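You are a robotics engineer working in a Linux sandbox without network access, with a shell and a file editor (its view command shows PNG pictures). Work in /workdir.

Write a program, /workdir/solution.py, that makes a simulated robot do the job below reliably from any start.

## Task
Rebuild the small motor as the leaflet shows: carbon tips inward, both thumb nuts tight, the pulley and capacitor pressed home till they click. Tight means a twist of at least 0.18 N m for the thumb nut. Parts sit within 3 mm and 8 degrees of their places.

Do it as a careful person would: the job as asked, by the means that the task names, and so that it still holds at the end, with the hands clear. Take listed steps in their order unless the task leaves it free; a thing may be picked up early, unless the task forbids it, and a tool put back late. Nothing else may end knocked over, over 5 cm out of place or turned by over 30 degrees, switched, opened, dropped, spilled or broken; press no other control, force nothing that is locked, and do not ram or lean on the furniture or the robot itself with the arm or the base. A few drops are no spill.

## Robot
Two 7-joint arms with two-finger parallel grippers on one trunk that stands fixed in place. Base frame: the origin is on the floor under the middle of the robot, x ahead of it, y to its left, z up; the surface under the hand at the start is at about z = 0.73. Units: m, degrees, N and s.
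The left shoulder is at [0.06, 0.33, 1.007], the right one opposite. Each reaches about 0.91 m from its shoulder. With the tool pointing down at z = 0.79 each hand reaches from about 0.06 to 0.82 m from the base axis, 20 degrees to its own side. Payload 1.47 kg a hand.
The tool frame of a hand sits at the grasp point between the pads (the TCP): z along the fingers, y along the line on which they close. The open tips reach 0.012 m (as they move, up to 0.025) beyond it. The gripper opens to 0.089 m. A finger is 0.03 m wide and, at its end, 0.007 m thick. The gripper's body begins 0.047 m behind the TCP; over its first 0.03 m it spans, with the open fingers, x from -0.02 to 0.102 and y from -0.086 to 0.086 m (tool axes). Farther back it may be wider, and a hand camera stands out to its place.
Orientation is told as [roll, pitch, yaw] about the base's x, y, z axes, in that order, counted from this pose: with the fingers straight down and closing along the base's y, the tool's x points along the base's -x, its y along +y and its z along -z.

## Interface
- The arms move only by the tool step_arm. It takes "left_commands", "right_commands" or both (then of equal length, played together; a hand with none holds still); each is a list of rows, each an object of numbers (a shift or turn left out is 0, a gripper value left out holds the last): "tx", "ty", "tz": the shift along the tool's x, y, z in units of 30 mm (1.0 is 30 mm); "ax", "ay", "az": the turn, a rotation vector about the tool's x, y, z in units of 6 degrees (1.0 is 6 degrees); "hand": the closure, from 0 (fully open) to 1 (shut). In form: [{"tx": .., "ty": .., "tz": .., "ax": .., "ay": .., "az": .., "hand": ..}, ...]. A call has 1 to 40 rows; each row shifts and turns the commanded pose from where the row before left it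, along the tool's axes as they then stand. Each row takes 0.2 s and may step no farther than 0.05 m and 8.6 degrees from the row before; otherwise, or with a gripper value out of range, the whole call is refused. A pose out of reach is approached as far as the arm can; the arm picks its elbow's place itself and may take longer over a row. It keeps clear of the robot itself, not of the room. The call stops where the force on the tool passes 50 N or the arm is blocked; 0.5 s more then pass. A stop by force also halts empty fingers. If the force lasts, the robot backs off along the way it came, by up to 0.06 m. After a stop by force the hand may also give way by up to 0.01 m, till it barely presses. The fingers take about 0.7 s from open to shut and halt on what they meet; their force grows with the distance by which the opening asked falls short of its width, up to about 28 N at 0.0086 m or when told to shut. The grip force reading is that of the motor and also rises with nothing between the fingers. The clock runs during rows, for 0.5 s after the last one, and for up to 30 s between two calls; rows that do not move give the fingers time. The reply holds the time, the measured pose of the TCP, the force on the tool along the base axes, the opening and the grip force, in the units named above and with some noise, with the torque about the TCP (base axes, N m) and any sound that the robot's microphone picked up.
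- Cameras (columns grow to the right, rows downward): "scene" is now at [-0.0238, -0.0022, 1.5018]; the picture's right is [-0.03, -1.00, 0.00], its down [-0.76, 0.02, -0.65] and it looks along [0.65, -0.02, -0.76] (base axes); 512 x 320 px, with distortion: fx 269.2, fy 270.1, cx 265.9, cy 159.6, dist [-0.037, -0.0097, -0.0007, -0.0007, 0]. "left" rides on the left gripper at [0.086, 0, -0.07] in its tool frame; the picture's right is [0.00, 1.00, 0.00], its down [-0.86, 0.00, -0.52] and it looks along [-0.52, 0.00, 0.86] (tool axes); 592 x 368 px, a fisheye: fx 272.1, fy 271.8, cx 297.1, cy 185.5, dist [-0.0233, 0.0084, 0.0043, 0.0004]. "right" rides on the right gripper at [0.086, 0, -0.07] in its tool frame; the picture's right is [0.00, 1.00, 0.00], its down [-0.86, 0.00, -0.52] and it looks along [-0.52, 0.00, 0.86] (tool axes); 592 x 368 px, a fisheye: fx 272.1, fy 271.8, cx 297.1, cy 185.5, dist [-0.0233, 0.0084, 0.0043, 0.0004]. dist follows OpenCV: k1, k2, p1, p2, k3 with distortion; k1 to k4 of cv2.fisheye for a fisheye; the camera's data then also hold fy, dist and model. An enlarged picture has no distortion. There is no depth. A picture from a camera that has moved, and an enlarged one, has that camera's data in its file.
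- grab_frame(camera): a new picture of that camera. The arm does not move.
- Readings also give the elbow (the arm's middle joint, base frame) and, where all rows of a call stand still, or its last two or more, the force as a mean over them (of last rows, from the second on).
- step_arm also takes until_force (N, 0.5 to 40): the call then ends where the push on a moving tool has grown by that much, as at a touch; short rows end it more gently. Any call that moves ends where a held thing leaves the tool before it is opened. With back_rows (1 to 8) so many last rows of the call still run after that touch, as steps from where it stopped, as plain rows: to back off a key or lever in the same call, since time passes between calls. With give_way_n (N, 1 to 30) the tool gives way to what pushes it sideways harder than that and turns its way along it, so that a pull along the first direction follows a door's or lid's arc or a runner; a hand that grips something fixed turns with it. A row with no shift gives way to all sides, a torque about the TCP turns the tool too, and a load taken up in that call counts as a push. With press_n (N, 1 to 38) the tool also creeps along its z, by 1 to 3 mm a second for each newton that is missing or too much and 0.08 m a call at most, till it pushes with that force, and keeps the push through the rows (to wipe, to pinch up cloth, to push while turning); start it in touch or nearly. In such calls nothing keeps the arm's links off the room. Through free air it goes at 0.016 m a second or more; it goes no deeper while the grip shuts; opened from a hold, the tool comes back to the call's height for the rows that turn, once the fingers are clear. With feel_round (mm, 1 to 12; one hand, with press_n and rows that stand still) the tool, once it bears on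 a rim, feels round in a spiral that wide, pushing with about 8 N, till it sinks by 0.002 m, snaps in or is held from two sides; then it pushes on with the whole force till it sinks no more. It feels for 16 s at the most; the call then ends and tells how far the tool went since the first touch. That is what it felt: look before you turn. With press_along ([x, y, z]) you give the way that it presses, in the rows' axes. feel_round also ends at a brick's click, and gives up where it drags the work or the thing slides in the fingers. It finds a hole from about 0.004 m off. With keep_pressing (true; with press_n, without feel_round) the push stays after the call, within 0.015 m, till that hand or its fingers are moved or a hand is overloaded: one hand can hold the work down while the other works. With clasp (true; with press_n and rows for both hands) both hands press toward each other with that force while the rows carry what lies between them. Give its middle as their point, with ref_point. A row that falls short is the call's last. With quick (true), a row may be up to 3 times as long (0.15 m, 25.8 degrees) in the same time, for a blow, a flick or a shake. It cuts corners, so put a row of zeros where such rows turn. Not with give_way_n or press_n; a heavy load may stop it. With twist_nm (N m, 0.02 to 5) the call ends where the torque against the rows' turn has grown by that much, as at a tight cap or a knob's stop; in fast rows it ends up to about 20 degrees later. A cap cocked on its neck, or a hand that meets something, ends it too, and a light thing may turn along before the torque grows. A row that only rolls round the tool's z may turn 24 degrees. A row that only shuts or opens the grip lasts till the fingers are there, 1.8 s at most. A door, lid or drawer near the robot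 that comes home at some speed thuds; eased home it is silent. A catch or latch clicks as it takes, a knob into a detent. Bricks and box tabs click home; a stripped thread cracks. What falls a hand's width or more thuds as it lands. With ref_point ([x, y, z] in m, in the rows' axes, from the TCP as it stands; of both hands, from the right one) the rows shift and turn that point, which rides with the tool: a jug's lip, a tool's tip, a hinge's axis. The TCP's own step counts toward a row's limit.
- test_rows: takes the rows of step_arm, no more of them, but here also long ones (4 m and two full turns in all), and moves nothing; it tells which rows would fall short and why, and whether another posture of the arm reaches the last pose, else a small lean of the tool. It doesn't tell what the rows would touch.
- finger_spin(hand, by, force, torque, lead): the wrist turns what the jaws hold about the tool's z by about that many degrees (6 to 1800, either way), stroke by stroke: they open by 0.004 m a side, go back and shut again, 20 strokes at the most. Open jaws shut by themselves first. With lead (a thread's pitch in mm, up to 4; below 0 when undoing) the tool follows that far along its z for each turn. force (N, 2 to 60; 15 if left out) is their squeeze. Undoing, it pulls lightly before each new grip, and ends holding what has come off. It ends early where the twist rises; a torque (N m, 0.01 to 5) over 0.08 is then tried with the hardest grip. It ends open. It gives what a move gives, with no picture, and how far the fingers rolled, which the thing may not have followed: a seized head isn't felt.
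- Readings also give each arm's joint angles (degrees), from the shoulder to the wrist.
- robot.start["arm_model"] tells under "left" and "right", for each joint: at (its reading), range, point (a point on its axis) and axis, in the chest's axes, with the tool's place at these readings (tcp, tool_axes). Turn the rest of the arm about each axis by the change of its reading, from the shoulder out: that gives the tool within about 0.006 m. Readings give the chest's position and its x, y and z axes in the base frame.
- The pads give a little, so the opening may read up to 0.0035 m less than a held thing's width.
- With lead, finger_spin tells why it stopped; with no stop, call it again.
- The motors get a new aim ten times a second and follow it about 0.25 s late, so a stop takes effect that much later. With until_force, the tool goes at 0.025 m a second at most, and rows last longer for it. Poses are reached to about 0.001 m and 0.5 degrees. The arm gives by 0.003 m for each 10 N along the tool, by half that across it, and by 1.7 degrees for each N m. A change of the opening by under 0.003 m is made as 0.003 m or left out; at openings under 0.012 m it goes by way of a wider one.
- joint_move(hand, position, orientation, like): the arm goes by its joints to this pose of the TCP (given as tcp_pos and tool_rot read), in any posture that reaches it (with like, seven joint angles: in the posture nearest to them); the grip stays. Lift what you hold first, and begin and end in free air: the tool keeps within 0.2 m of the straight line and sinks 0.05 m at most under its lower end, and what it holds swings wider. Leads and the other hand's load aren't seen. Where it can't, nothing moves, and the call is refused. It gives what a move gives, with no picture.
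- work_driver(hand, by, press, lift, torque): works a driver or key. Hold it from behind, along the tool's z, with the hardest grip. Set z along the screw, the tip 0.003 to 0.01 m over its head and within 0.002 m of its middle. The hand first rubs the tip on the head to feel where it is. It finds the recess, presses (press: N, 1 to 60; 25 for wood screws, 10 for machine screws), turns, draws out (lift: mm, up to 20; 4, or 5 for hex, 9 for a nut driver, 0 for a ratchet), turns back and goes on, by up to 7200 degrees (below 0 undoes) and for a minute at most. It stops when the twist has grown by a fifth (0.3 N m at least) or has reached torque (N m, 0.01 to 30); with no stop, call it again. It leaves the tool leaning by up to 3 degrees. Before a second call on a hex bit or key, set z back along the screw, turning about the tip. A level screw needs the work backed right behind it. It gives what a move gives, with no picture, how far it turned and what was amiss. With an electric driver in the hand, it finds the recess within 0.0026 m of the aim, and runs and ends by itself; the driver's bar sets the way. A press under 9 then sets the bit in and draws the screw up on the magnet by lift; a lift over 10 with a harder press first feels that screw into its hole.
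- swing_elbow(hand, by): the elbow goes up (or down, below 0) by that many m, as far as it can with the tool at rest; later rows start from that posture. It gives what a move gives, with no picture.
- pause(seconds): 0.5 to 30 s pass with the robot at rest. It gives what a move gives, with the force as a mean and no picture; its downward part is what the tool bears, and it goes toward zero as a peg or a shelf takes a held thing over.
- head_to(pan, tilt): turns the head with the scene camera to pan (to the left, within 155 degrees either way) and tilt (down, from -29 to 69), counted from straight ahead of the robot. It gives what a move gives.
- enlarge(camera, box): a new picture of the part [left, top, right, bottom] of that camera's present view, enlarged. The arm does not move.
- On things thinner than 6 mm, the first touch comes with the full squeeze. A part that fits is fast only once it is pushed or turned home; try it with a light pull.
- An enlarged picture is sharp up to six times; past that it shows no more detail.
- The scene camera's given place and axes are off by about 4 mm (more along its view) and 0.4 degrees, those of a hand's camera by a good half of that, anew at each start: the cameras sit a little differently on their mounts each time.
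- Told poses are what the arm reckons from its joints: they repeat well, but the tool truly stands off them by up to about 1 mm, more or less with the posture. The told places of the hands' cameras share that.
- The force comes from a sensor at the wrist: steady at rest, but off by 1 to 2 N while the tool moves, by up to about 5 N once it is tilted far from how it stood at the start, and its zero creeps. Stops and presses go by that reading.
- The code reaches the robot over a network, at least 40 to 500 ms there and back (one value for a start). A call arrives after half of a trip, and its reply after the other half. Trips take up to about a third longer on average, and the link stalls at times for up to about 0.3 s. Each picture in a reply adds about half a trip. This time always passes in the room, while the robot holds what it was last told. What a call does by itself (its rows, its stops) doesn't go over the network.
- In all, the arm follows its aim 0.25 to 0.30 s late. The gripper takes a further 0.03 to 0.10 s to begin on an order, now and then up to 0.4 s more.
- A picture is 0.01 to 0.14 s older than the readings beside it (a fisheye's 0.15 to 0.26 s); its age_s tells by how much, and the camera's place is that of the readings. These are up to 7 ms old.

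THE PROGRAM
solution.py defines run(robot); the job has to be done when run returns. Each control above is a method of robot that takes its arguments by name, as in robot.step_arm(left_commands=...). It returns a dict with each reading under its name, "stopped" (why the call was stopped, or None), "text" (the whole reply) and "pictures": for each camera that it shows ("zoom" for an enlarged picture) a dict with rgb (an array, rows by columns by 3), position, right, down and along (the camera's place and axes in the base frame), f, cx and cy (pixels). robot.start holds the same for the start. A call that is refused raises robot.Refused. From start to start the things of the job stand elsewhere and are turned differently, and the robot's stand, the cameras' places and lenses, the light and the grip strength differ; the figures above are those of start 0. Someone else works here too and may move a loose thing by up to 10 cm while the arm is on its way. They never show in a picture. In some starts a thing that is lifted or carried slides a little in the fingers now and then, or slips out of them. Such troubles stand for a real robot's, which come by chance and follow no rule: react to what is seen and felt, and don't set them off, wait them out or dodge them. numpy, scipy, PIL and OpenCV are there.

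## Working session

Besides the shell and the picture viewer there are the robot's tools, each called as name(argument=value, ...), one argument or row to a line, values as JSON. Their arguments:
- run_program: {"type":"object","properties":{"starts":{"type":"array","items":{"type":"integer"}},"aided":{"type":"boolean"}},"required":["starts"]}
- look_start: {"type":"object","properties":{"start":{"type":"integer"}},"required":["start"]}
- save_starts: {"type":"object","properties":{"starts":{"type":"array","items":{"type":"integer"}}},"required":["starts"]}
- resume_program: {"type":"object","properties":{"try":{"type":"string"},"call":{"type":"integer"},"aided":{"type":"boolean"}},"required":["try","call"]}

Start 0 reads:
t: 0.0
left_tcp_pos: [0.4408, 0.1412, 1.0213]
left_tool_rot: [0.0, 0.0, 0.0]
left_force: [0.0, 0.0, 0.0]
left_torque: [0.0, 0.0, 0.0]
left_grip_width: 0.0888
left_grasp_force: 0.1
left_joint angles: [40.2, -10.5, -12.8, 119.0, -2.4, 71.3, -151.6]
left_elbow: [0.0649, 0.3411, 1.3039]
right_tcp_pos: [0.4026, -0.229, 1.0817]
right_tool_rot: [0.0, -0.2, -0.1]
right_force: [0.0, 0.0, 0.0]
right_torque: [0.0, 0.0, 0.0]
right_grip_width: 0.0888
right_grasp_force: 0.1
right_joint angles: [77.9, -37.1, -43.6, 119.8, -24.7, 88.9, -138.8]
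right_elbow: [0.0649, -0.4808, 1.2639]
chest position: [0.0, 0.0, 1.0071]
chest axes: [[1.0, -0.0002, 0.0], [0.0002, 1.0, 0.0], [0.0, 0.0, 1.0]]
head pan, tilt: [-1.7, 49.6]
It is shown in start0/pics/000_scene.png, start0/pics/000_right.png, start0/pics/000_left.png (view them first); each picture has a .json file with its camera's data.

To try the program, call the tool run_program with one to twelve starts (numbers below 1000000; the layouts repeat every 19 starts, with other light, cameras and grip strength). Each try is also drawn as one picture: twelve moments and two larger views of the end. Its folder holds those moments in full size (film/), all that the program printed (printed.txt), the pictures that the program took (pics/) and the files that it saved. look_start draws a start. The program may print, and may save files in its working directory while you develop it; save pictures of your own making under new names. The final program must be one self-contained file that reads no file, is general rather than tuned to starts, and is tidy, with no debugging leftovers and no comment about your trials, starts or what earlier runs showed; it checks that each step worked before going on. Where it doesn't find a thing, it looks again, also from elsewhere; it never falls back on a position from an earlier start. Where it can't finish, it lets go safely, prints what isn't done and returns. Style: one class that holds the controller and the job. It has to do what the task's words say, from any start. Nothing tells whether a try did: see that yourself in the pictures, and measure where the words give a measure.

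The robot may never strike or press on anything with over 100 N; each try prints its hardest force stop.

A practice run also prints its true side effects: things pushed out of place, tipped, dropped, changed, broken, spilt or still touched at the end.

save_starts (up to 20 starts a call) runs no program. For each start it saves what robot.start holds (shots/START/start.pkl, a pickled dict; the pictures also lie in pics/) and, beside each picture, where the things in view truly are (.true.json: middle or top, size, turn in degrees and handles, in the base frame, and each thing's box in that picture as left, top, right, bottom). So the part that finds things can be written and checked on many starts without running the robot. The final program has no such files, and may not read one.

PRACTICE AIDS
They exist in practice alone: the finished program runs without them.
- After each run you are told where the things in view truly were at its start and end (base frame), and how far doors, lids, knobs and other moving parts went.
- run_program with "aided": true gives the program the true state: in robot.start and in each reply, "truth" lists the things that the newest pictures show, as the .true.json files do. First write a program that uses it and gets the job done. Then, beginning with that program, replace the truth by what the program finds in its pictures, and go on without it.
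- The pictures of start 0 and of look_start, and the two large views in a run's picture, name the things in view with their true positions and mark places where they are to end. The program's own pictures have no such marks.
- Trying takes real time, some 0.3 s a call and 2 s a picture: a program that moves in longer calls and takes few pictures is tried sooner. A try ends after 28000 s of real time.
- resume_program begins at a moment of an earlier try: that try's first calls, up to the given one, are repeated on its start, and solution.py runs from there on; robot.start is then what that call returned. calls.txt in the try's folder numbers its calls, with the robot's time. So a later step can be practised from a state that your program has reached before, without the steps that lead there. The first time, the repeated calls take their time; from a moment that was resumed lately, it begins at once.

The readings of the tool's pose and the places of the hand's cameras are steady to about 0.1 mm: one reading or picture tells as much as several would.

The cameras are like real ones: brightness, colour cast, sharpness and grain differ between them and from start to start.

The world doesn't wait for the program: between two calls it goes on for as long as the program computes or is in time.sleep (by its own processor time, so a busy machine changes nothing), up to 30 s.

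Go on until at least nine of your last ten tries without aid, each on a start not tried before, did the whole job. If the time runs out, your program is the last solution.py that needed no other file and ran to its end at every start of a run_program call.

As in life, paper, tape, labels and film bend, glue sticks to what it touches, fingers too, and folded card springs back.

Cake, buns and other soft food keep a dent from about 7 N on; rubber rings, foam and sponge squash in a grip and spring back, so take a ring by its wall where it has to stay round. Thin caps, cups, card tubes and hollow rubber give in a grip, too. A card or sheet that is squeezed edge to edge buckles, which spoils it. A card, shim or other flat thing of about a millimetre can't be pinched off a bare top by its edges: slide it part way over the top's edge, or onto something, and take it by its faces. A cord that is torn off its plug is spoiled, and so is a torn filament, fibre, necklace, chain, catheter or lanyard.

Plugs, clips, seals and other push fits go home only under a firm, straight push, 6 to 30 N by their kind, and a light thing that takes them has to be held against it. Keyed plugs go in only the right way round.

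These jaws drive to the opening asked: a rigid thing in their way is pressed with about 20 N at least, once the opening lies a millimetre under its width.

```bash
cd /workdir; ls -laR . | head -50; cat start0/pics/*.json; nproc; free -g; python3 -c "import cv2, numpy, scipy, sys; print(sys.version, cv2.__version__, numpy.__version__, scipy.__version__)"
```

```text
.:
total 16
drwxr-xr-x  4 agent agent 4096 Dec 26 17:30 .
drwxr-xr-x 22 root  root  4096 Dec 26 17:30 ..
drwxr-xr-x  2 agent agent 4096 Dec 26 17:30 pics
drwxr-xr-x  3 agent agent 4096 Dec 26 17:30 start0

./pics:
total 8
drwxr-xr-x 2 agent agent 4096 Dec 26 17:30 .
drwxr-xr-x 4 agent agent 4096 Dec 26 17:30 ..

./start0:
total 12
drwxr-xr-x 3 agent agent 4096 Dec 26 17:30 .
drwxr-xr-x 4 agent agent 4096 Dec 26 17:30 ..
drwxr-xr-x 2 agent agent 4096 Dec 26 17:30 pics

./start0/pics:
total 920
drwxr-xr-x 2 agent agent   4096 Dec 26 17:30 .
drwxr-xr-x 3 agent agent   4096 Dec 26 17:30 ..
-rw-r--r-- 1 agent agent    269 Jan  1  1970 000_left.json
-rw-r--r-- 1 agent agent 283133 Jan  1  1970 000_left.png
-rw-r--r-- 1 agent agent    273 Jan  1  1970 000_right.json
-rw-r--r-- 1 agent agent 352654 Jan  1  1970 000_right.png
-rw-r--r-- 1 agent agent    279 Jan  1  1970 000_scene.json
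-rw-r--r-- 1 agent agent 275540 Jan  1  1970 000_scene.png
{"position": [0.3557, 0.1416, 1.0913], "right": [0.0016, 1.0, -0.0014], "down": [0.856, -0.0007, 0.5169], "along": [0.5169, -0.002, -0.856], "f": 272.1, "cx": 297.1, "cy": 185.5, "fy": 271.8, "dist": [-0.0233, 0.0084, 0.0043, 0.0004], "model": "fisheye", "age_s": 0.19}{"position": [0.3161, -0.2283, 1.1518], "right": [0.0024, 1.0, -0.0002], "down": [0.8543, -0.002, 0.5198], "along": [0.5198, -0.0014, -0.8543], "f": 272.1, "cx": 297.1, "cy": 185.5, "fy": 271.8, "dist": [-0.0233, 0.0084, 0.0043, 0.0004], "model": "fisheye", "age_s": 0.236}{"position": [-0.0238, -0.0022, 1.5018], "right": [-0.0295, -0.9996, 0.0], "down": [-0.7611, 0.0225, -0.6483], "along": [0.648, -0.0192, -0.7614], "f": 269.2, "cx": 265.9, "cy": 159.6, "fy": 270.1, "dist": [-0.037, -0.0097, -0.0007, -0.0007, 0], "model": "radial", "age_s": 0.03}2
               total        used        free      shared  buff/cache   available
Mem:               3           0           3           0           0           3
Swap:              0           0           0
3.13.15 (main, Aug  5 2026, 12:25:43) [GCC 15.3.0] 4.12.0 2.3.5 1.16.1
```

View /workdir/start0/pics/000_scene.png

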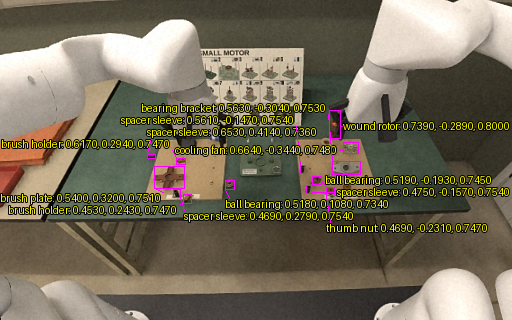

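View /workdir/start0/pics/000_right.png

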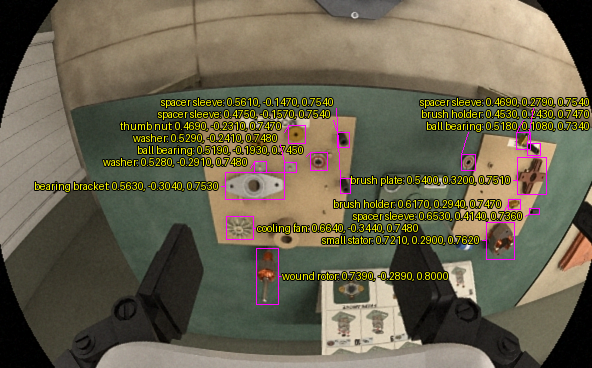

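View /workdir/start0/pics/000_left.png

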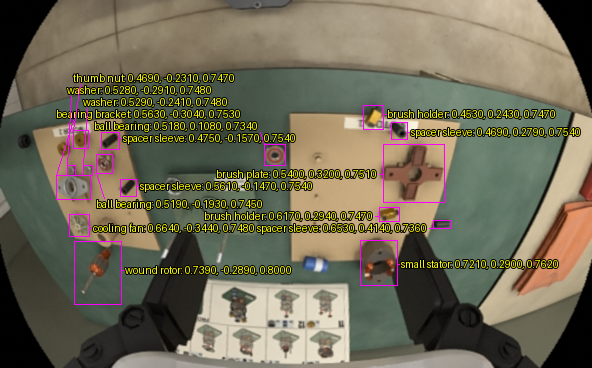

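save_starts(
  starts=[0,1,2,3,4,5,6,7,8,9,10,11,12,13,14,15,16,17,18],
)

```text
shots/0: start.pkl, pics/000_scene.true.json, pics/000_right.true.json, pics/000_left.true.json
shots/1: start.pkl, pics/000_scene.true.json, pics/000_right.true.json, pics/000_left.true.json
shots/2: start.pkl, pics/000_scene.true.json, pics/000_right.true.json, pics/000_left.true.json
shots/3: start.pkl, pics/000_scene.true.json, pics/000_right.true.json, pics/000_left.true.json
shots/4: start.pkl, pics/000_scene.true.json, pics/000_right.true.json, pics/000_left.true.json
shots/5: start.pkl, pics/000_scene.true.json, pics/000_right.true.json, pics/000_left.true.json
shots/6: start.pkl, pics/000_scene.true.json, pics/000_right.true.json, pics/000_left.true.json
shots/7: start.pkl, pics/000_scene.true.json, pics/000_right.true.json, pics/000_left.true.json
shots/8: start.pkl, pics/000_scene.true.json, pics/000_right.true.json, pics/000_left.true.json
shots/9: start.pkl, pics/000_scene.true.json, pics/000_right.true.json, pics/000_left.true.json
shots/10: start.pkl, pics/000_scene.true.json, pics/000_right.true.json, pics/000_left.true.json
shots/11: start.pkl, pics/000_scene.true.json, pics/000_right.true.json, pics/000_left.true.json
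shots/12: start.pkl, pics/000_scene.true.json, pics/000_right.true.json, pics/000_left.true.json
shots/13: start.pkl, pics/000_scene.true.json, pics/000_right.true.json, pics/000_left.true.json
shots/14: start.pkl, pics/000_scene.true.json, pics/000_right.true.json, pics/000_left.true.json
shots/15: start.pkl, pics/000_scene.true.json, pics/000_right.true.json, pics/000_left.true.json
shots/16: start.pkl, pics/000_scene.true.json, pics/000_right.true.json, pics/000_left.true.json
shots/17: start.pkl, pics/000_scene.true.json, pics/000_right.true.json, pics/000_left.true.json
shots/18: start.pkl, pics/000_scene.true.json, pics/000_right.true.json, pics/000_left.true.json
```

look_start(
  start=1,
)

```text
t: 0.0
left_tcp_pos: [0.5079, 0.0985, 0.9902]
left_tool_rot: [0.0, 0.0, 0.0]
left_force: [0.0, 0.0, 0.0]
left_torque: [0.0, 0.0, 0.0]
left_grip_width: 0.0888
left_grasp_force: 0.1
left_joint angles: [4.7, 6.2, 23.7, 106.3, -2.7, 68.0, -150.7]
left_elbow: [0.1381, 0.3019, 1.2929]
right_tcp_pos: [0.4069, -0.2209, 1.0353]
right_tool_rot: [0.0, -0.1, -0.1]
right_force: [0.0, 0.0, 0.0]
right_torque: [0.0, 0.0, 0.0]
right_grip_width: 0.0888
right_grasp_force: 0.0
right_joint angles: [78.2, -36.4, -46.6, 126.4, -25.9, 81.4, -138.0]
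right_elbow: [0.068, -0.48, 1.2639]
chest position: [0.0, 0.0, 1.0067]
chest axes: [[1.0, -0.0002, 0.0], [0.0002, 1.0, 0.0], [0.0, 0.0, 1.0]]
head pan, tilt: [-5.2, 51.3]
pictures: runs/002_start1/pics/000_scene.png, runs/002_start1/pics/000_right.png, runs/002_start1/pics/000_left.png
```

```bash
cd /workdir; cat shots/0/pics/000_scene.true.json; echo; cat shots/0/pics/000_left.true.json; echo; python3 -c "
import pickle
s=pickle.load(open('shots/0/start.pkl','rb'))
for k,v in s.items():
    if k=='pictures':
        for c,p in v.items(): print(c,{a:(b if a!='rgb' else b.shape) for a,b in p.items()})
    else: print(k,repr(v))
"; ls -R runs
```

```text
{"time_s": 0.0, "things": [{"name": "ball bearing", "centre": [0.518, 0.108, 0.734], "size": [0.03, 0.03, 0.009], "yaw": -177.0, "tilt": 0, "foot_top_z": [0.73, 0.739], "box": [225, 180, 234, 189]}, {"name": "ball bearing", "centre": [0.519, -0.193, 0.745], "size": [0.03, 0.03, 0.009], "yaw": -19.0, "tilt": 6, "foot_top_z": [0.738, 0.752], "box": [312, 176, 321, 184]}, {"name": "brush plate", "centre": [0.54, 0.32, 0.751], "size": [0.1, 0.092, 0.009], "yaw": -90.0, "tilt": 0, "foot_top_z": [0.747, 0.756], "box": [154, 166, 184, 188]}, {"name": "brush holder", "centre": [0.453, 0.243, 0.747], "size": [0.012, 0.03, 0.017], "yaw": -115.0, "tilt": 0, "foot_top_z": [0.739, 0.756], "box": [183, 194, 191, 203]}, {"name": "brush holder", "centre": [0.617, 0.294, 0.747], "size": [0.012, 0.03, 0.017], "yaw": -164.0, "tilt": 0, "foot_top_z": [0.739, 0.756], "box": [176, 158, 185, 164]}, {"name": "spacer sleeve", "centre": [0.653, 0.414, 0.736], "size": [0.014, 0.014, 0.03], "yaw": 0.0, "tilt": 90, "foot_top_z": [0.727, 0.746], "box": [147, 154, 155, 158]}, {"name": "spacer sleeve", "centre": [0.469, 0.279, 0.754], "size": [0.014,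 0.014, 0.03], "yaw": 172.0, "tilt": 0, "foot_top_z": [0.739, 0.769], "box": [173, 189, 180, 197]}, {"name": "spacer sleeve", "centre": [0.475, -0.157, 0.754], "size": [0.014, 0.014, 0.03], "yaw": -131.0, "tilt": 0, "foot_top_z": [0.739, 0.769], "box": [306, 185, 311, 193]}, {"name": "spacer sleeve", "centre": [0.561, -0.147, 0.754], "size": [0.014, 0.014, 0.03], "yaw": -105.0, "tilt": 0, "foot_top_z": [0.739, 0.769], "box": [300, 165, 305, 173]}, {"name": "small stator", "centre": [0.721, 0.29, 0.762], "size": [0.096, 0.058, 0.046], "yaw": -169.0, "tilt": 0, "foot_top_z": [0.739, 0.785]}, {"name": "wound rotor", "centre": [0.739, -0.289, 0.8], "size": [0.039, 0.039, 0.141], "yaw": -25.0, "tilt": 0, "foot_top_z": [0.73, 0.871], "box": [329, 110, 340, 138]}, {"name": "cooling fan", "centre": [0.664, -0.344, 0.748], "size": [0.054, 0.054, 0.011], "yaw": -91.0, "tilt": 0, "foot_top_z": [0.743, 0.754], "box": [343, 142, 358, 153]}, {"name": "bearing bracket", "centre": [0.563, -0.304, 0.753], "size": [0.102, 0.044, 0.013], "yaw": 91.0, "tilt": 21, "foot_top_z": [0.738, 0.768], "box": [332, 161, 360, 174]}, {"name": "washer", "centre": [0.529, -0.241, 0.748], "size": [0.02, 0.02, 0.002], "yaw": -91.0, "tilt": 0, "foot_top_z": [0.747, 0.749]}, {"name": "washer", "centre": [0.528, -0.291, 0.748], "size": [0.02, 0.02, 0.002], "yaw": -91.0, "tilt": 0, "foot_top_z": [0.747, 0.749]}, {"name": "thumb nut", "centre": [0.469, -0.231, 0.747], "size": [0.026, 0.025, 0.016], "yaw": 105.0, "tilt": 0, "foot_top_z": [0.739, 0.755], "box": [326, 187, 334, 195]}]}
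{"time_s": 0.0, "things": [{"name": "ball bearing", "centre": [0.518, 0.108, 0.734], "size": [0.03, 0.03, 0.009], "yaw": -177.0, "tilt": 0, "foot_top_z": [0.73, 0.739], "box": [264, 144, 285, 165]}, {"name": "ball bearing", "centre": [0.519, -0.193, 0.745], "size": [0.03, 0.03, 0.009], "yaw": -19.0, "tilt": 6, "foot_top_z": [0.738, 0.752], "box": [96, 154, 112, 173]}, {"name": "brush plate", "centre": [0.54, 0.32, 0.751], "size": [0.1, 0.092, 0.009], "yaw": -90.0, "tilt": 0, "foot_top_z": [0.747, 0.756], "box": [383, 144, 444, 202]}, {"name": "brush holder", "centre": [0.453, 0.243, 0.747], "size": [0.012, 0.03, 0.017], "yaw": -115.0, "tilt": 0, "foot_top_z": [0.739, 0.756], "box": [363, 105, 383, 129]}, {"name": "brush holder", "centre": [0.617, 0.294, 0.747], "size": [0.012, 0.03, 0.017], "yaw": -164.0, "tilt": 0, "foot_top_z": [0.739, 0.756], "box": [379, 207, 399, 221]}, {"name": "spacer sleeve", "centre": [0.653, 0.414, 0.736], "size": [0.014, 0.014, 0.03], "yaw": 0.0, "tilt": 90, "foot_top_z": [0.727, 0.746], "box": [433, 220, 450, 228]}, {"name": "spacer sleeve", "centre": [0.469, 0.279, 0.754], "size": [0.014, 0.014, 0.03], "yaw": 172.0, "tilt": 0, "foot_top_z": [0.739, 0.769], "box": [391, 122, 407, 139]}, {"name": "spacer sleeve", "centre": [0.475, -0.157, 0.754], "size": [0.014, 0.014, 0.03], "yaw": -131.0, "tilt": 0, "foot_top_z": [0.739, 0.769], "box": [101, 132, 119, 149]}, {"name": "spacer sleeve", "centre": [0.561, -0.147, 0.754], "size": [0.014, 0.014, 0.03], "yaw": -105.0, "tilt": 0, "foot_top_z": [0.739, 0.769], "box": [120, 179, 136, 196]}, {"name": "small stator", "centre": [0.721, 0.29, 0.762], "size": [0.096, 0.058, 0.046], "yaw": -169.0, "tilt": 0, "foot_top_z": [0.739, 0.785], "box": [360, 240, 397, 285]}, {"name": "wound rotor", "centre": [0.739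, -0.289, 0.8], "size": [0.039, 0.039, 0.141], "yaw": -25.0, "tilt": 0, "foot_top_z": [0.73, 0.871], "box": [74, 241, 121, 304]}, {"name": "cooling fan", "centre": [0.664, -0.344, 0.748], "size": [0.054, 0.054, 0.011], "yaw": -91.0, "tilt": 0, "foot_top_z": [0.743, 0.754], "box": [69, 214, 89, 236]}, {"name": "bearing bracket", "centre": [0.563, -0.304, 0.753], "size": [0.102, 0.044, 0.013], "yaw": 91.0, "tilt": 21, "foot_top_z": [0.738, 0.768], "box": [56, 175, 90, 199]}, {"name": "washer", "centre": [0.529, -0.241, 0.748], "size": [0.02, 0.02, 0.002], "yaw": -91.0, "tilt": 0, "foot_top_z": [0.747, 0.749], "box": [83, 165, 92, 175]}, {"name": "washer", "centre": [0.528, -0.291, 0.748], "size": [0.02, 0.02, 0.002], "yaw": -91.0, "tilt": 0, "foot_top_z": [0.747, 0.749], "box": [67, 165, 75, 175]}, {"name": "thumb nut", "centre": [0.469, -0.231, 0.747], "size": [0.026, 0.025, 0.016], "yaw": 105.0, "tilt": 0, "foot_top_z": [0.739, 0.755], "box": [73, 130, 88, 148]}]}
stopped None
text 't: 0.0\nleft_tcp_pos: [0.4408, 0.1412, 1.0213]\nleft_tool_rot: [0.0, 0.0, 0.0]\nleft_force: [0.0, 0.0, 0.0]\nleft_torque: [0.0, 0.0, 0.0]\nleft_grip_width: 0.0888\nleft_grasp_force: 0.1\nleft_joint angles: [40.2, -10.5, -12.8, 119.0, -2.4, 71.3, -151.6]\nleft_elbow: [0.0649, 0.3411, 1.3039]\nright_tcp_pos: [0.4026, -0.229, 1.0817]\nright_tool_rot: [0.0, -0.2, -0.1]\nright_force: [0.0, 0.0, 0.0]\nright_torque: [0.0, 0.0, 0.0]\nright_grip_width: 0.0888\nright_grasp_force: 0.1\nright_joint angles: [77.9, -37.1, -43.6, 119.8, -24.7, 88.9, -138.8]\nright_elbow: [0.0649, -0.4808, 1.2639]\nchest position: [0.0, 0.0, 1.0071]\nchest axes: [[1.0, -0.0002, 0.0], [0.0002, 1.0, 0.0], [0.0, 0.0, 1.0]]\nhead pan, tilt: [-1.7, 49.6]'
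t 0.0
left_tcp_pos [0.4408, 0.1412, 1.0213]
left_tool_rot [0.0, 0.0, 0.0]
left_force [0.0, 0.0, 0.0]
left_torque [0.0, 0.0, 0.0]
left_grip_width 0.0888
left_grasp_force 0.1
left_joint angles [40.2, -10.5, -12.8, 119.0, -2.4, 71.3, -151.6]
left_elbow [0.0649, 0.3411, 1.3039]
right_tcp_pos [0.4026, -0.229, 1.0817]
right_tool_rot [0.0, -0.2, -0.1]
right_force [0.0, 0.0, 0.0]
right_torque [0.0, 0.0, 0.0]
right_grip_width 0.0888
right_grasp_force 0.1
right_joint angles [77.9, -37.1, -43.6, 119.8, -24.7, 88.9, -138.8]
right_elbow [0.0649, -0.4808, 1.2639]
chest position [0.0, 0.0, 1.0071]
chest axes [[1.0, -0.0002, 0.0], [0.0002, 1.0, 0.0], [0.0, 0.0, 1.0]]
head pan, tilt [-1.7, 49.6]
scene {'position': array([-0.0238, -0.0022,  1.5018]), 'right': array([-0.0295, -0.9996,  0.    ]), 'down': array([-0.7611,  0.0225, -0.6483]), 'along': array([ 0.648 , -0.0192, -0.7614]), 'f': 269.2, 'cx': 265.9, 'cy': 159.6, 'fy': 270.1, 'dist': array([-0.037 , -0.0097, -0.0007, -0.0007,  0.    ]), 'model': 'radial', 'age_s': 0.03, 'rgb': (320, 512, 3)}
right {'position': array([ 0.3161, -0.2283,  1.1518]), 'right': array([ 2.4e-03,  1.0e+00, -2.0e-04]), 'down': array([ 0.8543, -0.002 ,  0.5198]), 'along': array([ 0.5198, -0.0014, -0.8543]), 'f': 272.1, 'cx': 297.1, 'cy': 185.5, 'fy': 271.8, 'dist': array([-0.0233,  0.0084,  0.0043,  0.0004]), 'model': 'fisheye', 'age_s': 0.236, 'rgb': (368, 592, 3)}
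left {'position': array([0.3557, 0.1416, 1.0913]), 'right': array([ 0.0016,  1.    , -0.0014]), 'down': array([ 8.560e-01, -7.000e-04,  5.169e-01]), 'along': array([ 0.5169, -0.002 , -0.856 ]), 'f': 272.1, 'cx': 297.1, 'cy': 185.5, 'fy': 271.8, 'dist': array([-0.0233,  0.0084,  0.0043,  0.0004]), 'model': 'fisheye', 'age_s': 0.19, 'rgb': (368, 592, 3)}
arm_model {'left': {'at': [40.21, -10.53, -12.8, 118.97, -2.43, 71.31, -151.63], 'range': [[-175.0, 175.0], [-116.0, 118.0], [-175.0, 175.0], [-3.0, 181.0], [-175.0, 175.0], [-95.0, 178.0], [-175.0, 175.0]], 'point': [[0.06, 0.33, 0.0], [0.06, 0.33, 0.0], [0.0191, 0.3646, 0.2881], [0.065, 0.341, 0.2974], [0.3739, 0.1778, 0.2611], [0.3739, 0.1778, 0.2611], [0.4407, 0.1416, 0.1641]], 'axis': [[0.0, 0.0, -1.0], [0.6455, 0.7637, 0.0], [0.1396, -0.118, -0.9832], [0.4631, 0.8854, -0.0405], [-0.8333, 0.4505, 0.3202], [0.4755, 0.8797, -0.0004], [0.0, 0.0005, 1.0]], 'slides': [False, False, False, False, False, False, False], 'tcp': [0.4407, 0.1415, 0.0143], 'tool_axes': [[-1.0, 0.0004, 0.0], [0.0004, 1.0, -0.0005], [0.0, -0.0005, -1.0]]}, 'right': {'at': [77.88, -37.11, -43.56, 119.8, -24.69, 88.87, -138.76], 'range': [[-175.0, 175.0], [-116.0, 118.0], [-175.0, 175.0], [-3.0, 181.0], [-175.0, 175.0], [-95.0, 178.0], [-175.0, 175.0]], 'point': [[0.06, -0.33, 0.0], [0.06, -0.33, 0.0], [0.0229, -0.5028, 0.2337], [0.0646, -0.4808, 0.2566], [0.3446, -0.2789, 0.3213], [0.3446, -0.2789, 0.3213], [0.4022, -0.2289, 0.2245]], 'axis': [[0.0, 0.0, 1.0], [-0.9777, 0.21, 0.0], [-0.1267, -0.5899, 0.7975], [-0.5931, 0.6895, 0.4157], [0.7529, 0.6579, -0.017], [-0.658, 0.753, -0.0021], [0.0035, 0.0003, -1.0]], 'slides': [False, False, False, False, False, False, False], 'tcp': [0.4027, -0.2288, 0.0747], 'tool_axes': [[-1.0, 0.0015, -0.0035], [0.0015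, 1.0, 0.0003], [0.0035, 0.0003, -1.0]]}}
runs:
002_start1

runs/002_start1:
pics

runs/002_start1/pics:
000_left.json
000_left.png
000_right.json
000_right.png
000_scene.json
000_scene.png
```

View /workdir/runs/002_start1/pics/000_scene.png

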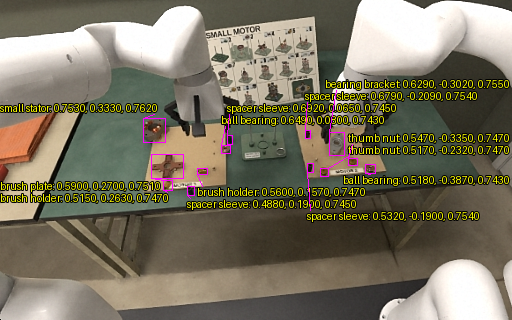

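```bash
mkdir -p /workdir/dev; cd /workdir; cat > dev/lib0.py <<'EOF'
import numpy as np, cv2, pickle, json
from scipy.spatial.transform import Rotation as Rot
R0=np.diag([-1.,1,-1])
def rpy(r,p,y): return Rot.from_euler('xyz',[r,p,y],degrees=True).as_matrix()@R0
class B:
    def __init__(s,robot):
        s.r=robot; s.last=robot.start; s.n=0
    def pose(s,h):
        return np.array(s.last[h+'_tcp_pos']), rpy(*s.last[h+'_tool_rot'])
    def rows(s,h,p,R,step=0.045,astep=8,hand=None,n=None):
        p0,Ra=s.pose(h)
        rv=Rot.from_matrix(Ra.T@R).as_rotvec(degrees=True)
        if n is None: n=int(max(1,np.ceil(np.linalg.norm(p-p0)/step),np.ceil(np.linalg.norm(rv)/astep)))
        out=[];Rc=Ra
        for i in range(n):
            d=Rc.T@(p-p0)/n/0.03
            a=rv/n/6
            row=dict(tx=d[0],ty=d[1],tz=d[2],ax=a[0],ay=a[1],az=a[2])
            row={k:float(v) for k,v in row.items()}
            if hand is not None: row['hand']=hand
            out.append(row)
            Rc=Rc@Rot.from_rotvec(rv/n,degrees=True).as_matrix()
        return out
    def go(s,h,p,R=None,step=0.045,hand=None,**kw):
        if R is None: R=s.pose(h)[1]
        rows=s.rows(h,np.array(p,float),R,step,hand=hand)
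        s.last=s.r.step_arm(**{h+'_commands':rows},**kw)
        print(h,'go',np.round(p,4),'->',s.last[h+'_tcp_pos'],s.last[h+'_tool_rot'],s.last['stopped'],s.last[h+'_force'],s.last[h+'_joint angles'],list(s.last['pictures']))
        return s.last
    def save(s,pic,name):
        cv2.imwrite(name+'.png',pic['rgb'][:,:,::-1])
        pickle.dump(pic,open(name+'.pkl','wb'))
    def zoom(s,cam,box,name):
        r=s.r.enlarge(camera=cam,box=[int(b) for b in box]); s.save(r['pictures']['zoom'],name); return r
    def grab(s,cam,name):
        r=s.r.grab_frame(camera=cam); s.save(r['pictures'][cam],name); return r
EOF
cat dev/lib0.py > solution.py; cat >> solution.py <<'EOF'
def run(robot):
    b=B(robot)
    print([a for a in dir(robot) if not a.startswith('__')])
    r=b.go('left',[0.40,0.42,1.05],rpy(0,0,0))
    print(r['text']); print(r.keys())
    b.go('right',[0.40,-0.42,1.05],rpy(0,0,0))
    r=b.grab('scene','s0')
    print(r['text'])
    r=b.zoom('scene',[170,35,320,135],'z_leaf')
    print(r['text'],{k:v for k,v in r['pictures']['zoom'].items() if k!='rgb'},r['pictures']['zoom']['rgb'].shape)
    b.zoom('scene',[170,40,250,90],'z_l1')
    b.zoom('scene',[235,40,315,90],'z_l2')
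    b.zoom('scene',[170,80,250,130],'z_l3')
    b.zoom('scene',[235,80,315,130],'z_l4')
    b.zoom('scene',[220,130,305,183],'z_base')
    b.zoom('scene',[135,120,245,210],'z_tl')
    b.zoom('scene',[280,105,400,205],'z_tr')
    b.go('left',[0.62,0.05,0.95],rpy(0,-30,0))
    r=b.grab('left','l0')
    b.zoom('left',[150,50,450,300],'z_l0')
EOF
```

```text
(no output)
```

run_program(
  starts=[0],
  aided=true,
)

```text
start 0: the program ran to its end; ended at 11 s after 14 calls; force stops 0; side effects: none; picture: runs/003_start0/film.png
truly, at the start (base frame, m): ball bearing middle [0.518, 0.108, 0.734], turned -177.0 degrees; ball bearing middle [0.519, -0.193, 0.745], turned -19.0 degrees; brush plate middle [0.54, 0.32, 0.751], turned -90.0 degrees; brush holder middle [0.453, 0.243, 0.747], turned -115.0 degrees; brush holder middle [0.617, 0.294, 0.747], turned -164.0 degrees; spacer sleeve middle [0.653, 0.414, 0.736], turned 0.0 degrees; spacer sleeve middle [0.469, 0.279, 0.754], turned 172.0 degrees; spacer sleeve middle [0.475, -0.157, 0.754], turned -131.0 degrees; spacer sleeve middle [0.561, -0.147, 0.754], turned -105.0 degrees; small stator middle [0.721, 0.29, 0.762], turned -169.0 degrees; wound rotor middle [0.739, -0.289, 0.8], turned -25.0 degrees; cooling fan middle [0.664, -0.344, 0.748], turned -91.0 degrees; bearing bracket middle [0.563, -0.304, 0.753], turned 91.0 degrees; washer middle [0.529, -0.241, 0.748], turned -91.0 degrees; washer middle [0.528, -0.291, 0.748], turned -91.0 degrees; thumb nut middle [0.469, -0.231, 0.747], turned 105.0 degrees
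truly, at the end (base frame, m): ball bearing middle [0.518, 0.108, 0.734], turned -177.0 degrees; ball bearing middle [0.519, -0.193, 0.745], turned -19.0 degrees; brush plate middle [0.54, 0.32, 0.751], turned -90.0 degrees; brush holder middle [0.453, 0.243, 0.747], turned -115.0 degrees; brush holder middle [0.617, 0.294, 0.747], turned -164.0 degrees; spacer sleeve middle [0.653, 0.414, 0.736], turned 0.0 degrees; spacer sleeve middle [0.469, 0.279, 0.754], turned 172.0 degrees; spacer sleeve middle [0.475, -0.157, 0.754], turned -131.0 degrees; spacer sleeve middle [0.561, -0.147, 0.754], turned -105.0 degrees; small stator middle [0.721, 0.29, 0.762], turned -169.0 degrees; wound rotor middle [0.739, -0.289, 0.8], turned -25.0 degrees; cooling fan middle [0.664, -0.344, 0.748], turned -91.0 degrees; bearing bracket middle [0.563, -0.304, 0.753], turned 91.0 degrees; washer middle [0.529, -0.241, 0.748], turned -91.0 degrees; washer middle [0.528, -0.291, 0.748], turned -91.0 degrees; thumb nut middle [0.469, -0.231, 0.747], turned 105.0 degrees
['Refused', '_answer', '_n', 'start']
left go [0.4  0.42 1.05] -> [0.4002, 0.4199, 1.0489] [-0.2, 0.0, -0.1] None [-0.6, -0.6, -0.2] [34.8, -33.6, -38.1, 126.6, -20.0, 81.5, -175.4] []
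t: 2.1
left_tcp_pos: [0.4002, 0.4199, 1.0489]
left_tool_rot: [-0.2, 0.0, -0.1]
left_force: [-0.6, -0.6, -0.2]
left_torque: [0.08, -0.1, 0.0]
left_grip_width: 0.0888
left_grasp_force: 0.1
left_joint angles: [34.8, -33.6, -38.1, 126.6, -20.0, 81.5, -175.4]
left_elbow: [-0.0258, 0.4291, 1.2739]
right_tcp_pos: [0.4027, -0.2293, 1.0815]
right_tool_rot: [0.0, -0.2, -0.1]
right_force: [0.0, -0.1, 0.1]
right_torque: [0.0, 0.0, 0.0]
right_grip_width: 0.0888
right_grasp_force: 0.1
right_joint angles: [77.8, -37.2, -43.6, 119.8, -24.7, 88.9, -138.8]
right_elbow: [0.064, -0.4809, 1.2641]
left joints allow a turn about the tool's z of: [50.0, -360.0]
chest position: [0.0001, -0.0001, 1.0071]
chest axes: [[1.0, 0.0, -0.0001], [0.0, 1.0, 0.0001], [0.0001, -0.0001, 1.0]]
head pan, tilt: [-1.7, 49.6]
dict_keys(['stopped', 'text', 't', 'left_tcp_pos', 'left_tool_rot', 'left_force', 'left_torque', 'left_grip_width', 'left_grasp_force', 'left_joint angles', 'left_elbow', 'right_tcp_pos', 'right_tool_rot', 'right_force', 'right_torque', 'right_grip_width', 'right_grasp_force', 'right_joint angles', 'right_elbow', "left joints allow a turn about the tool's z of", 'chest position', 'chest axes', 'head pan, tilt', 'truth', 'pictures'])
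right go [ 0.4  -0.42  1.05] -> [0.3995, -0.4194, 1.0505] [0.2, -0.2, -0.1] None [0.1, 0.4, 0.3] [63.8, -53.4, -51.0, 124.2, -38.6, 94.5, -156.3] []
taken
3.16 times; it has an f, cx and cy of its own {'position': array([-0.0238, -0.0023,  1.5018]), 'right': array([-0.0294, -0.9996,  0.    ]), 'down': array([-0.7611,  0.0224, -0.6483]), 'along': array([ 0.648 , -0.019 , -0.7614]), 'f': 851.1, 'cx': 322.9, 'cy': 397.6, 'age_s': 0.025} (320, 512, 3)
left go [0.62 0.05 0.95] -> [0.6198, 0.0503, 0.9518] [0.2, -29.8, 0.3] None [-0.3, -0.2, 0.4] [54.0, 16.9, -26.5, 110.5, -15.1, 29.2, -137.9] []
```

```bash
cd /workdir; ls -R runs/003_start0; cat runs/003_start0/calls.txt
```

```text
runs/003_start0:
calls.txt
film
film.png
l0.pkl
l0.png
pics
printed.txt
s0.pkl
s0.png
solution.py
z_base.pkl
z_base.png
z_l0.pkl
z_l0.png
z_l1.pkl
z_l1.png
z_l2.pkl
z_l2.png
z_l3.pkl
z_l3.png
z_l4.pkl
z_l4.png
z_leaf.pkl
z_leaf.png
z_tl.pkl
z_tl.png
z_tr.pkl
z_tr.png

runs/003_start0/film:
00_0s.png
01_0s.png
02_4s.png
03_4s.png
04_4s.png
05_4s.png
06_10s.png
07_10s.png
08_10s.png
09_10s.png
10_11s.png
11_11s.png

runs/003_start0/pics:
000_left.json
000_left.png
000_right.json
000_right.png
000_scene.json
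000_scene.png
003_scene.json
003_scene.png
004_zoom.json
004_zoom.png
005_zoom.json
005_zoom.png
006_zoom.json
006_zoom.png
007_zoom.json
007_zoom.png
008_zoom.json
008_zoom.png
009_zoom.json
009_zoom.png
010_zoom.json
010_zoom.png
011_zoom.json
011_zoom.png
014_left.json
014_left.png
015_zoom.json
015_zoom.png
1 2.1 s step_arm
2 3.8 s step_arm
3 4.0 s grab_frame
4 4.4 s enlarge
5 4.8 s enlarge
6 5.1 s enlarge
7 5.5 s enlarge
8 5.8 s enlarge
9 6.2 s enlarge
10 6.5 s enlarge
11 6.9 s enlarge
12 9.8 s step_arm
13 10.0 s grab_frame
14 10.3 s enlarge
```

View /workdir/runs/003_start0/film.png

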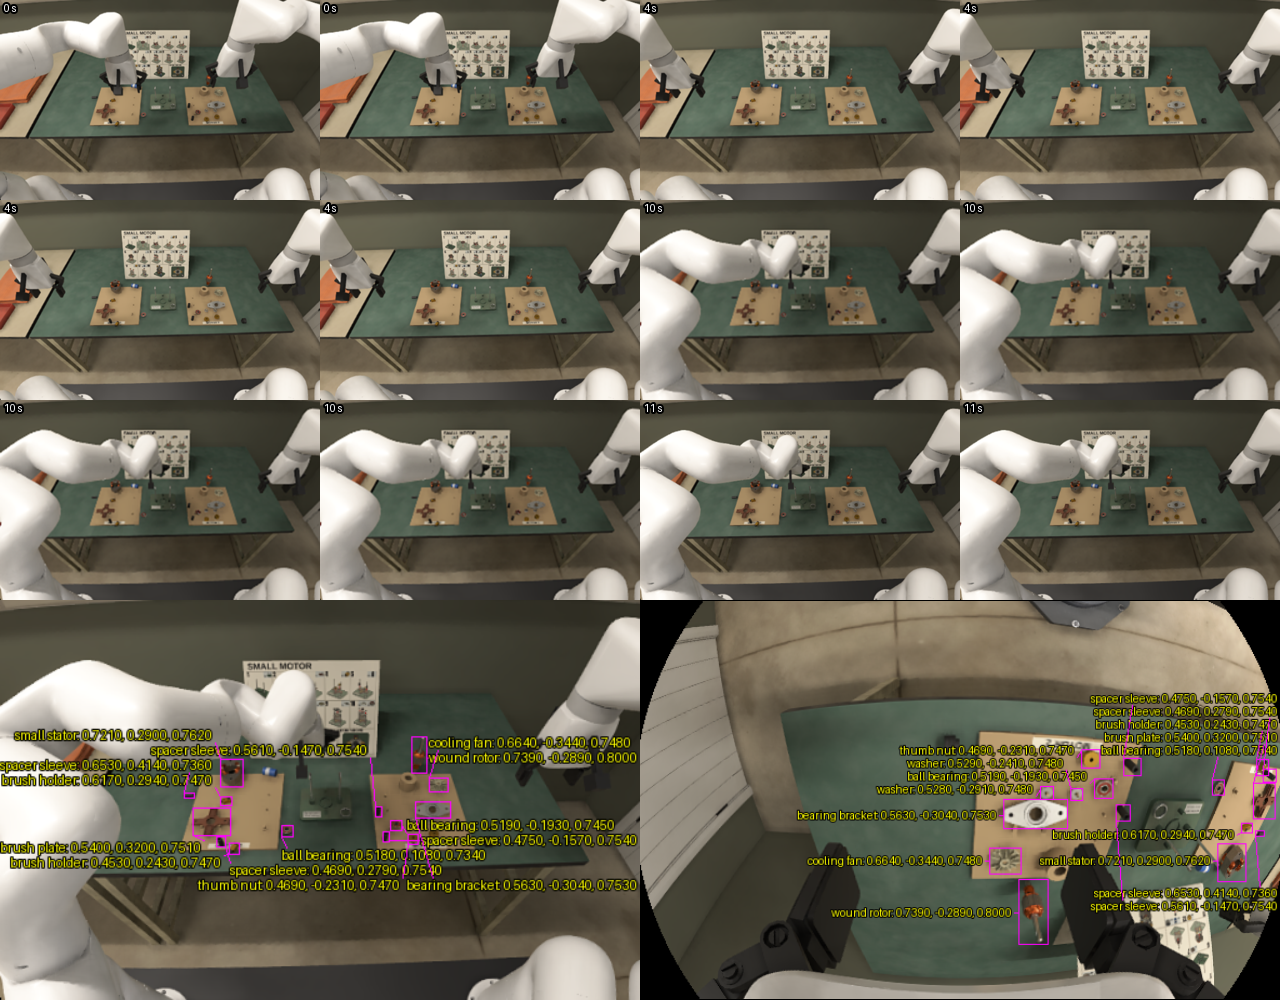

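```bash
cd /workdir; cat > dev/mont.py <<'EOF'
import sys, cv2, numpy as np
out=sys.argv[1]; cols=int(sys.argv[2]); sc=float(sys.argv[3]); fs=sys.argv[4:]
ims=[cv2.imread(f) for f in fs]
ims=[cv2.resize(i,None,fx=sc,fy=sc,interpolation=cv2.INTER_CUBIC if sc>1 else cv2.INTER_AREA) for i in ims]
h=max(i.shape[0] for i in ims); w=max(i.shape[1] for i in ims)
rows=(len(ims)+cols-1)//cols
M=np.zeros((rows*h,cols*w,3),np.uint8)
for k,i in enumerate(ims):
    y=(k//cols)*h;x=(k%cols)*w
    M[y:y+i.shape[0],x:x+i.shape[1]]=i
    cv2.putText(M,'/'.join(fs[k].split('/')[-2:])[-40:],(x+3,y+12),0,0.4,(0,255,255),1)
cv2.imwrite(out,M)
EOF
d=runs/003_start0; python3 dev/mont.py /tmp/m.png 2 1.5 $d/z_l1.png $d/z_l2.png $d/z_l3.png $d/z_l4.png; python3 dev/mont.py /tmp/m2.png 2 1.4 $d/z_base.png $d/z_tl.png $d/z_tr.png $d/l0.png
```

```text
(no output)
```

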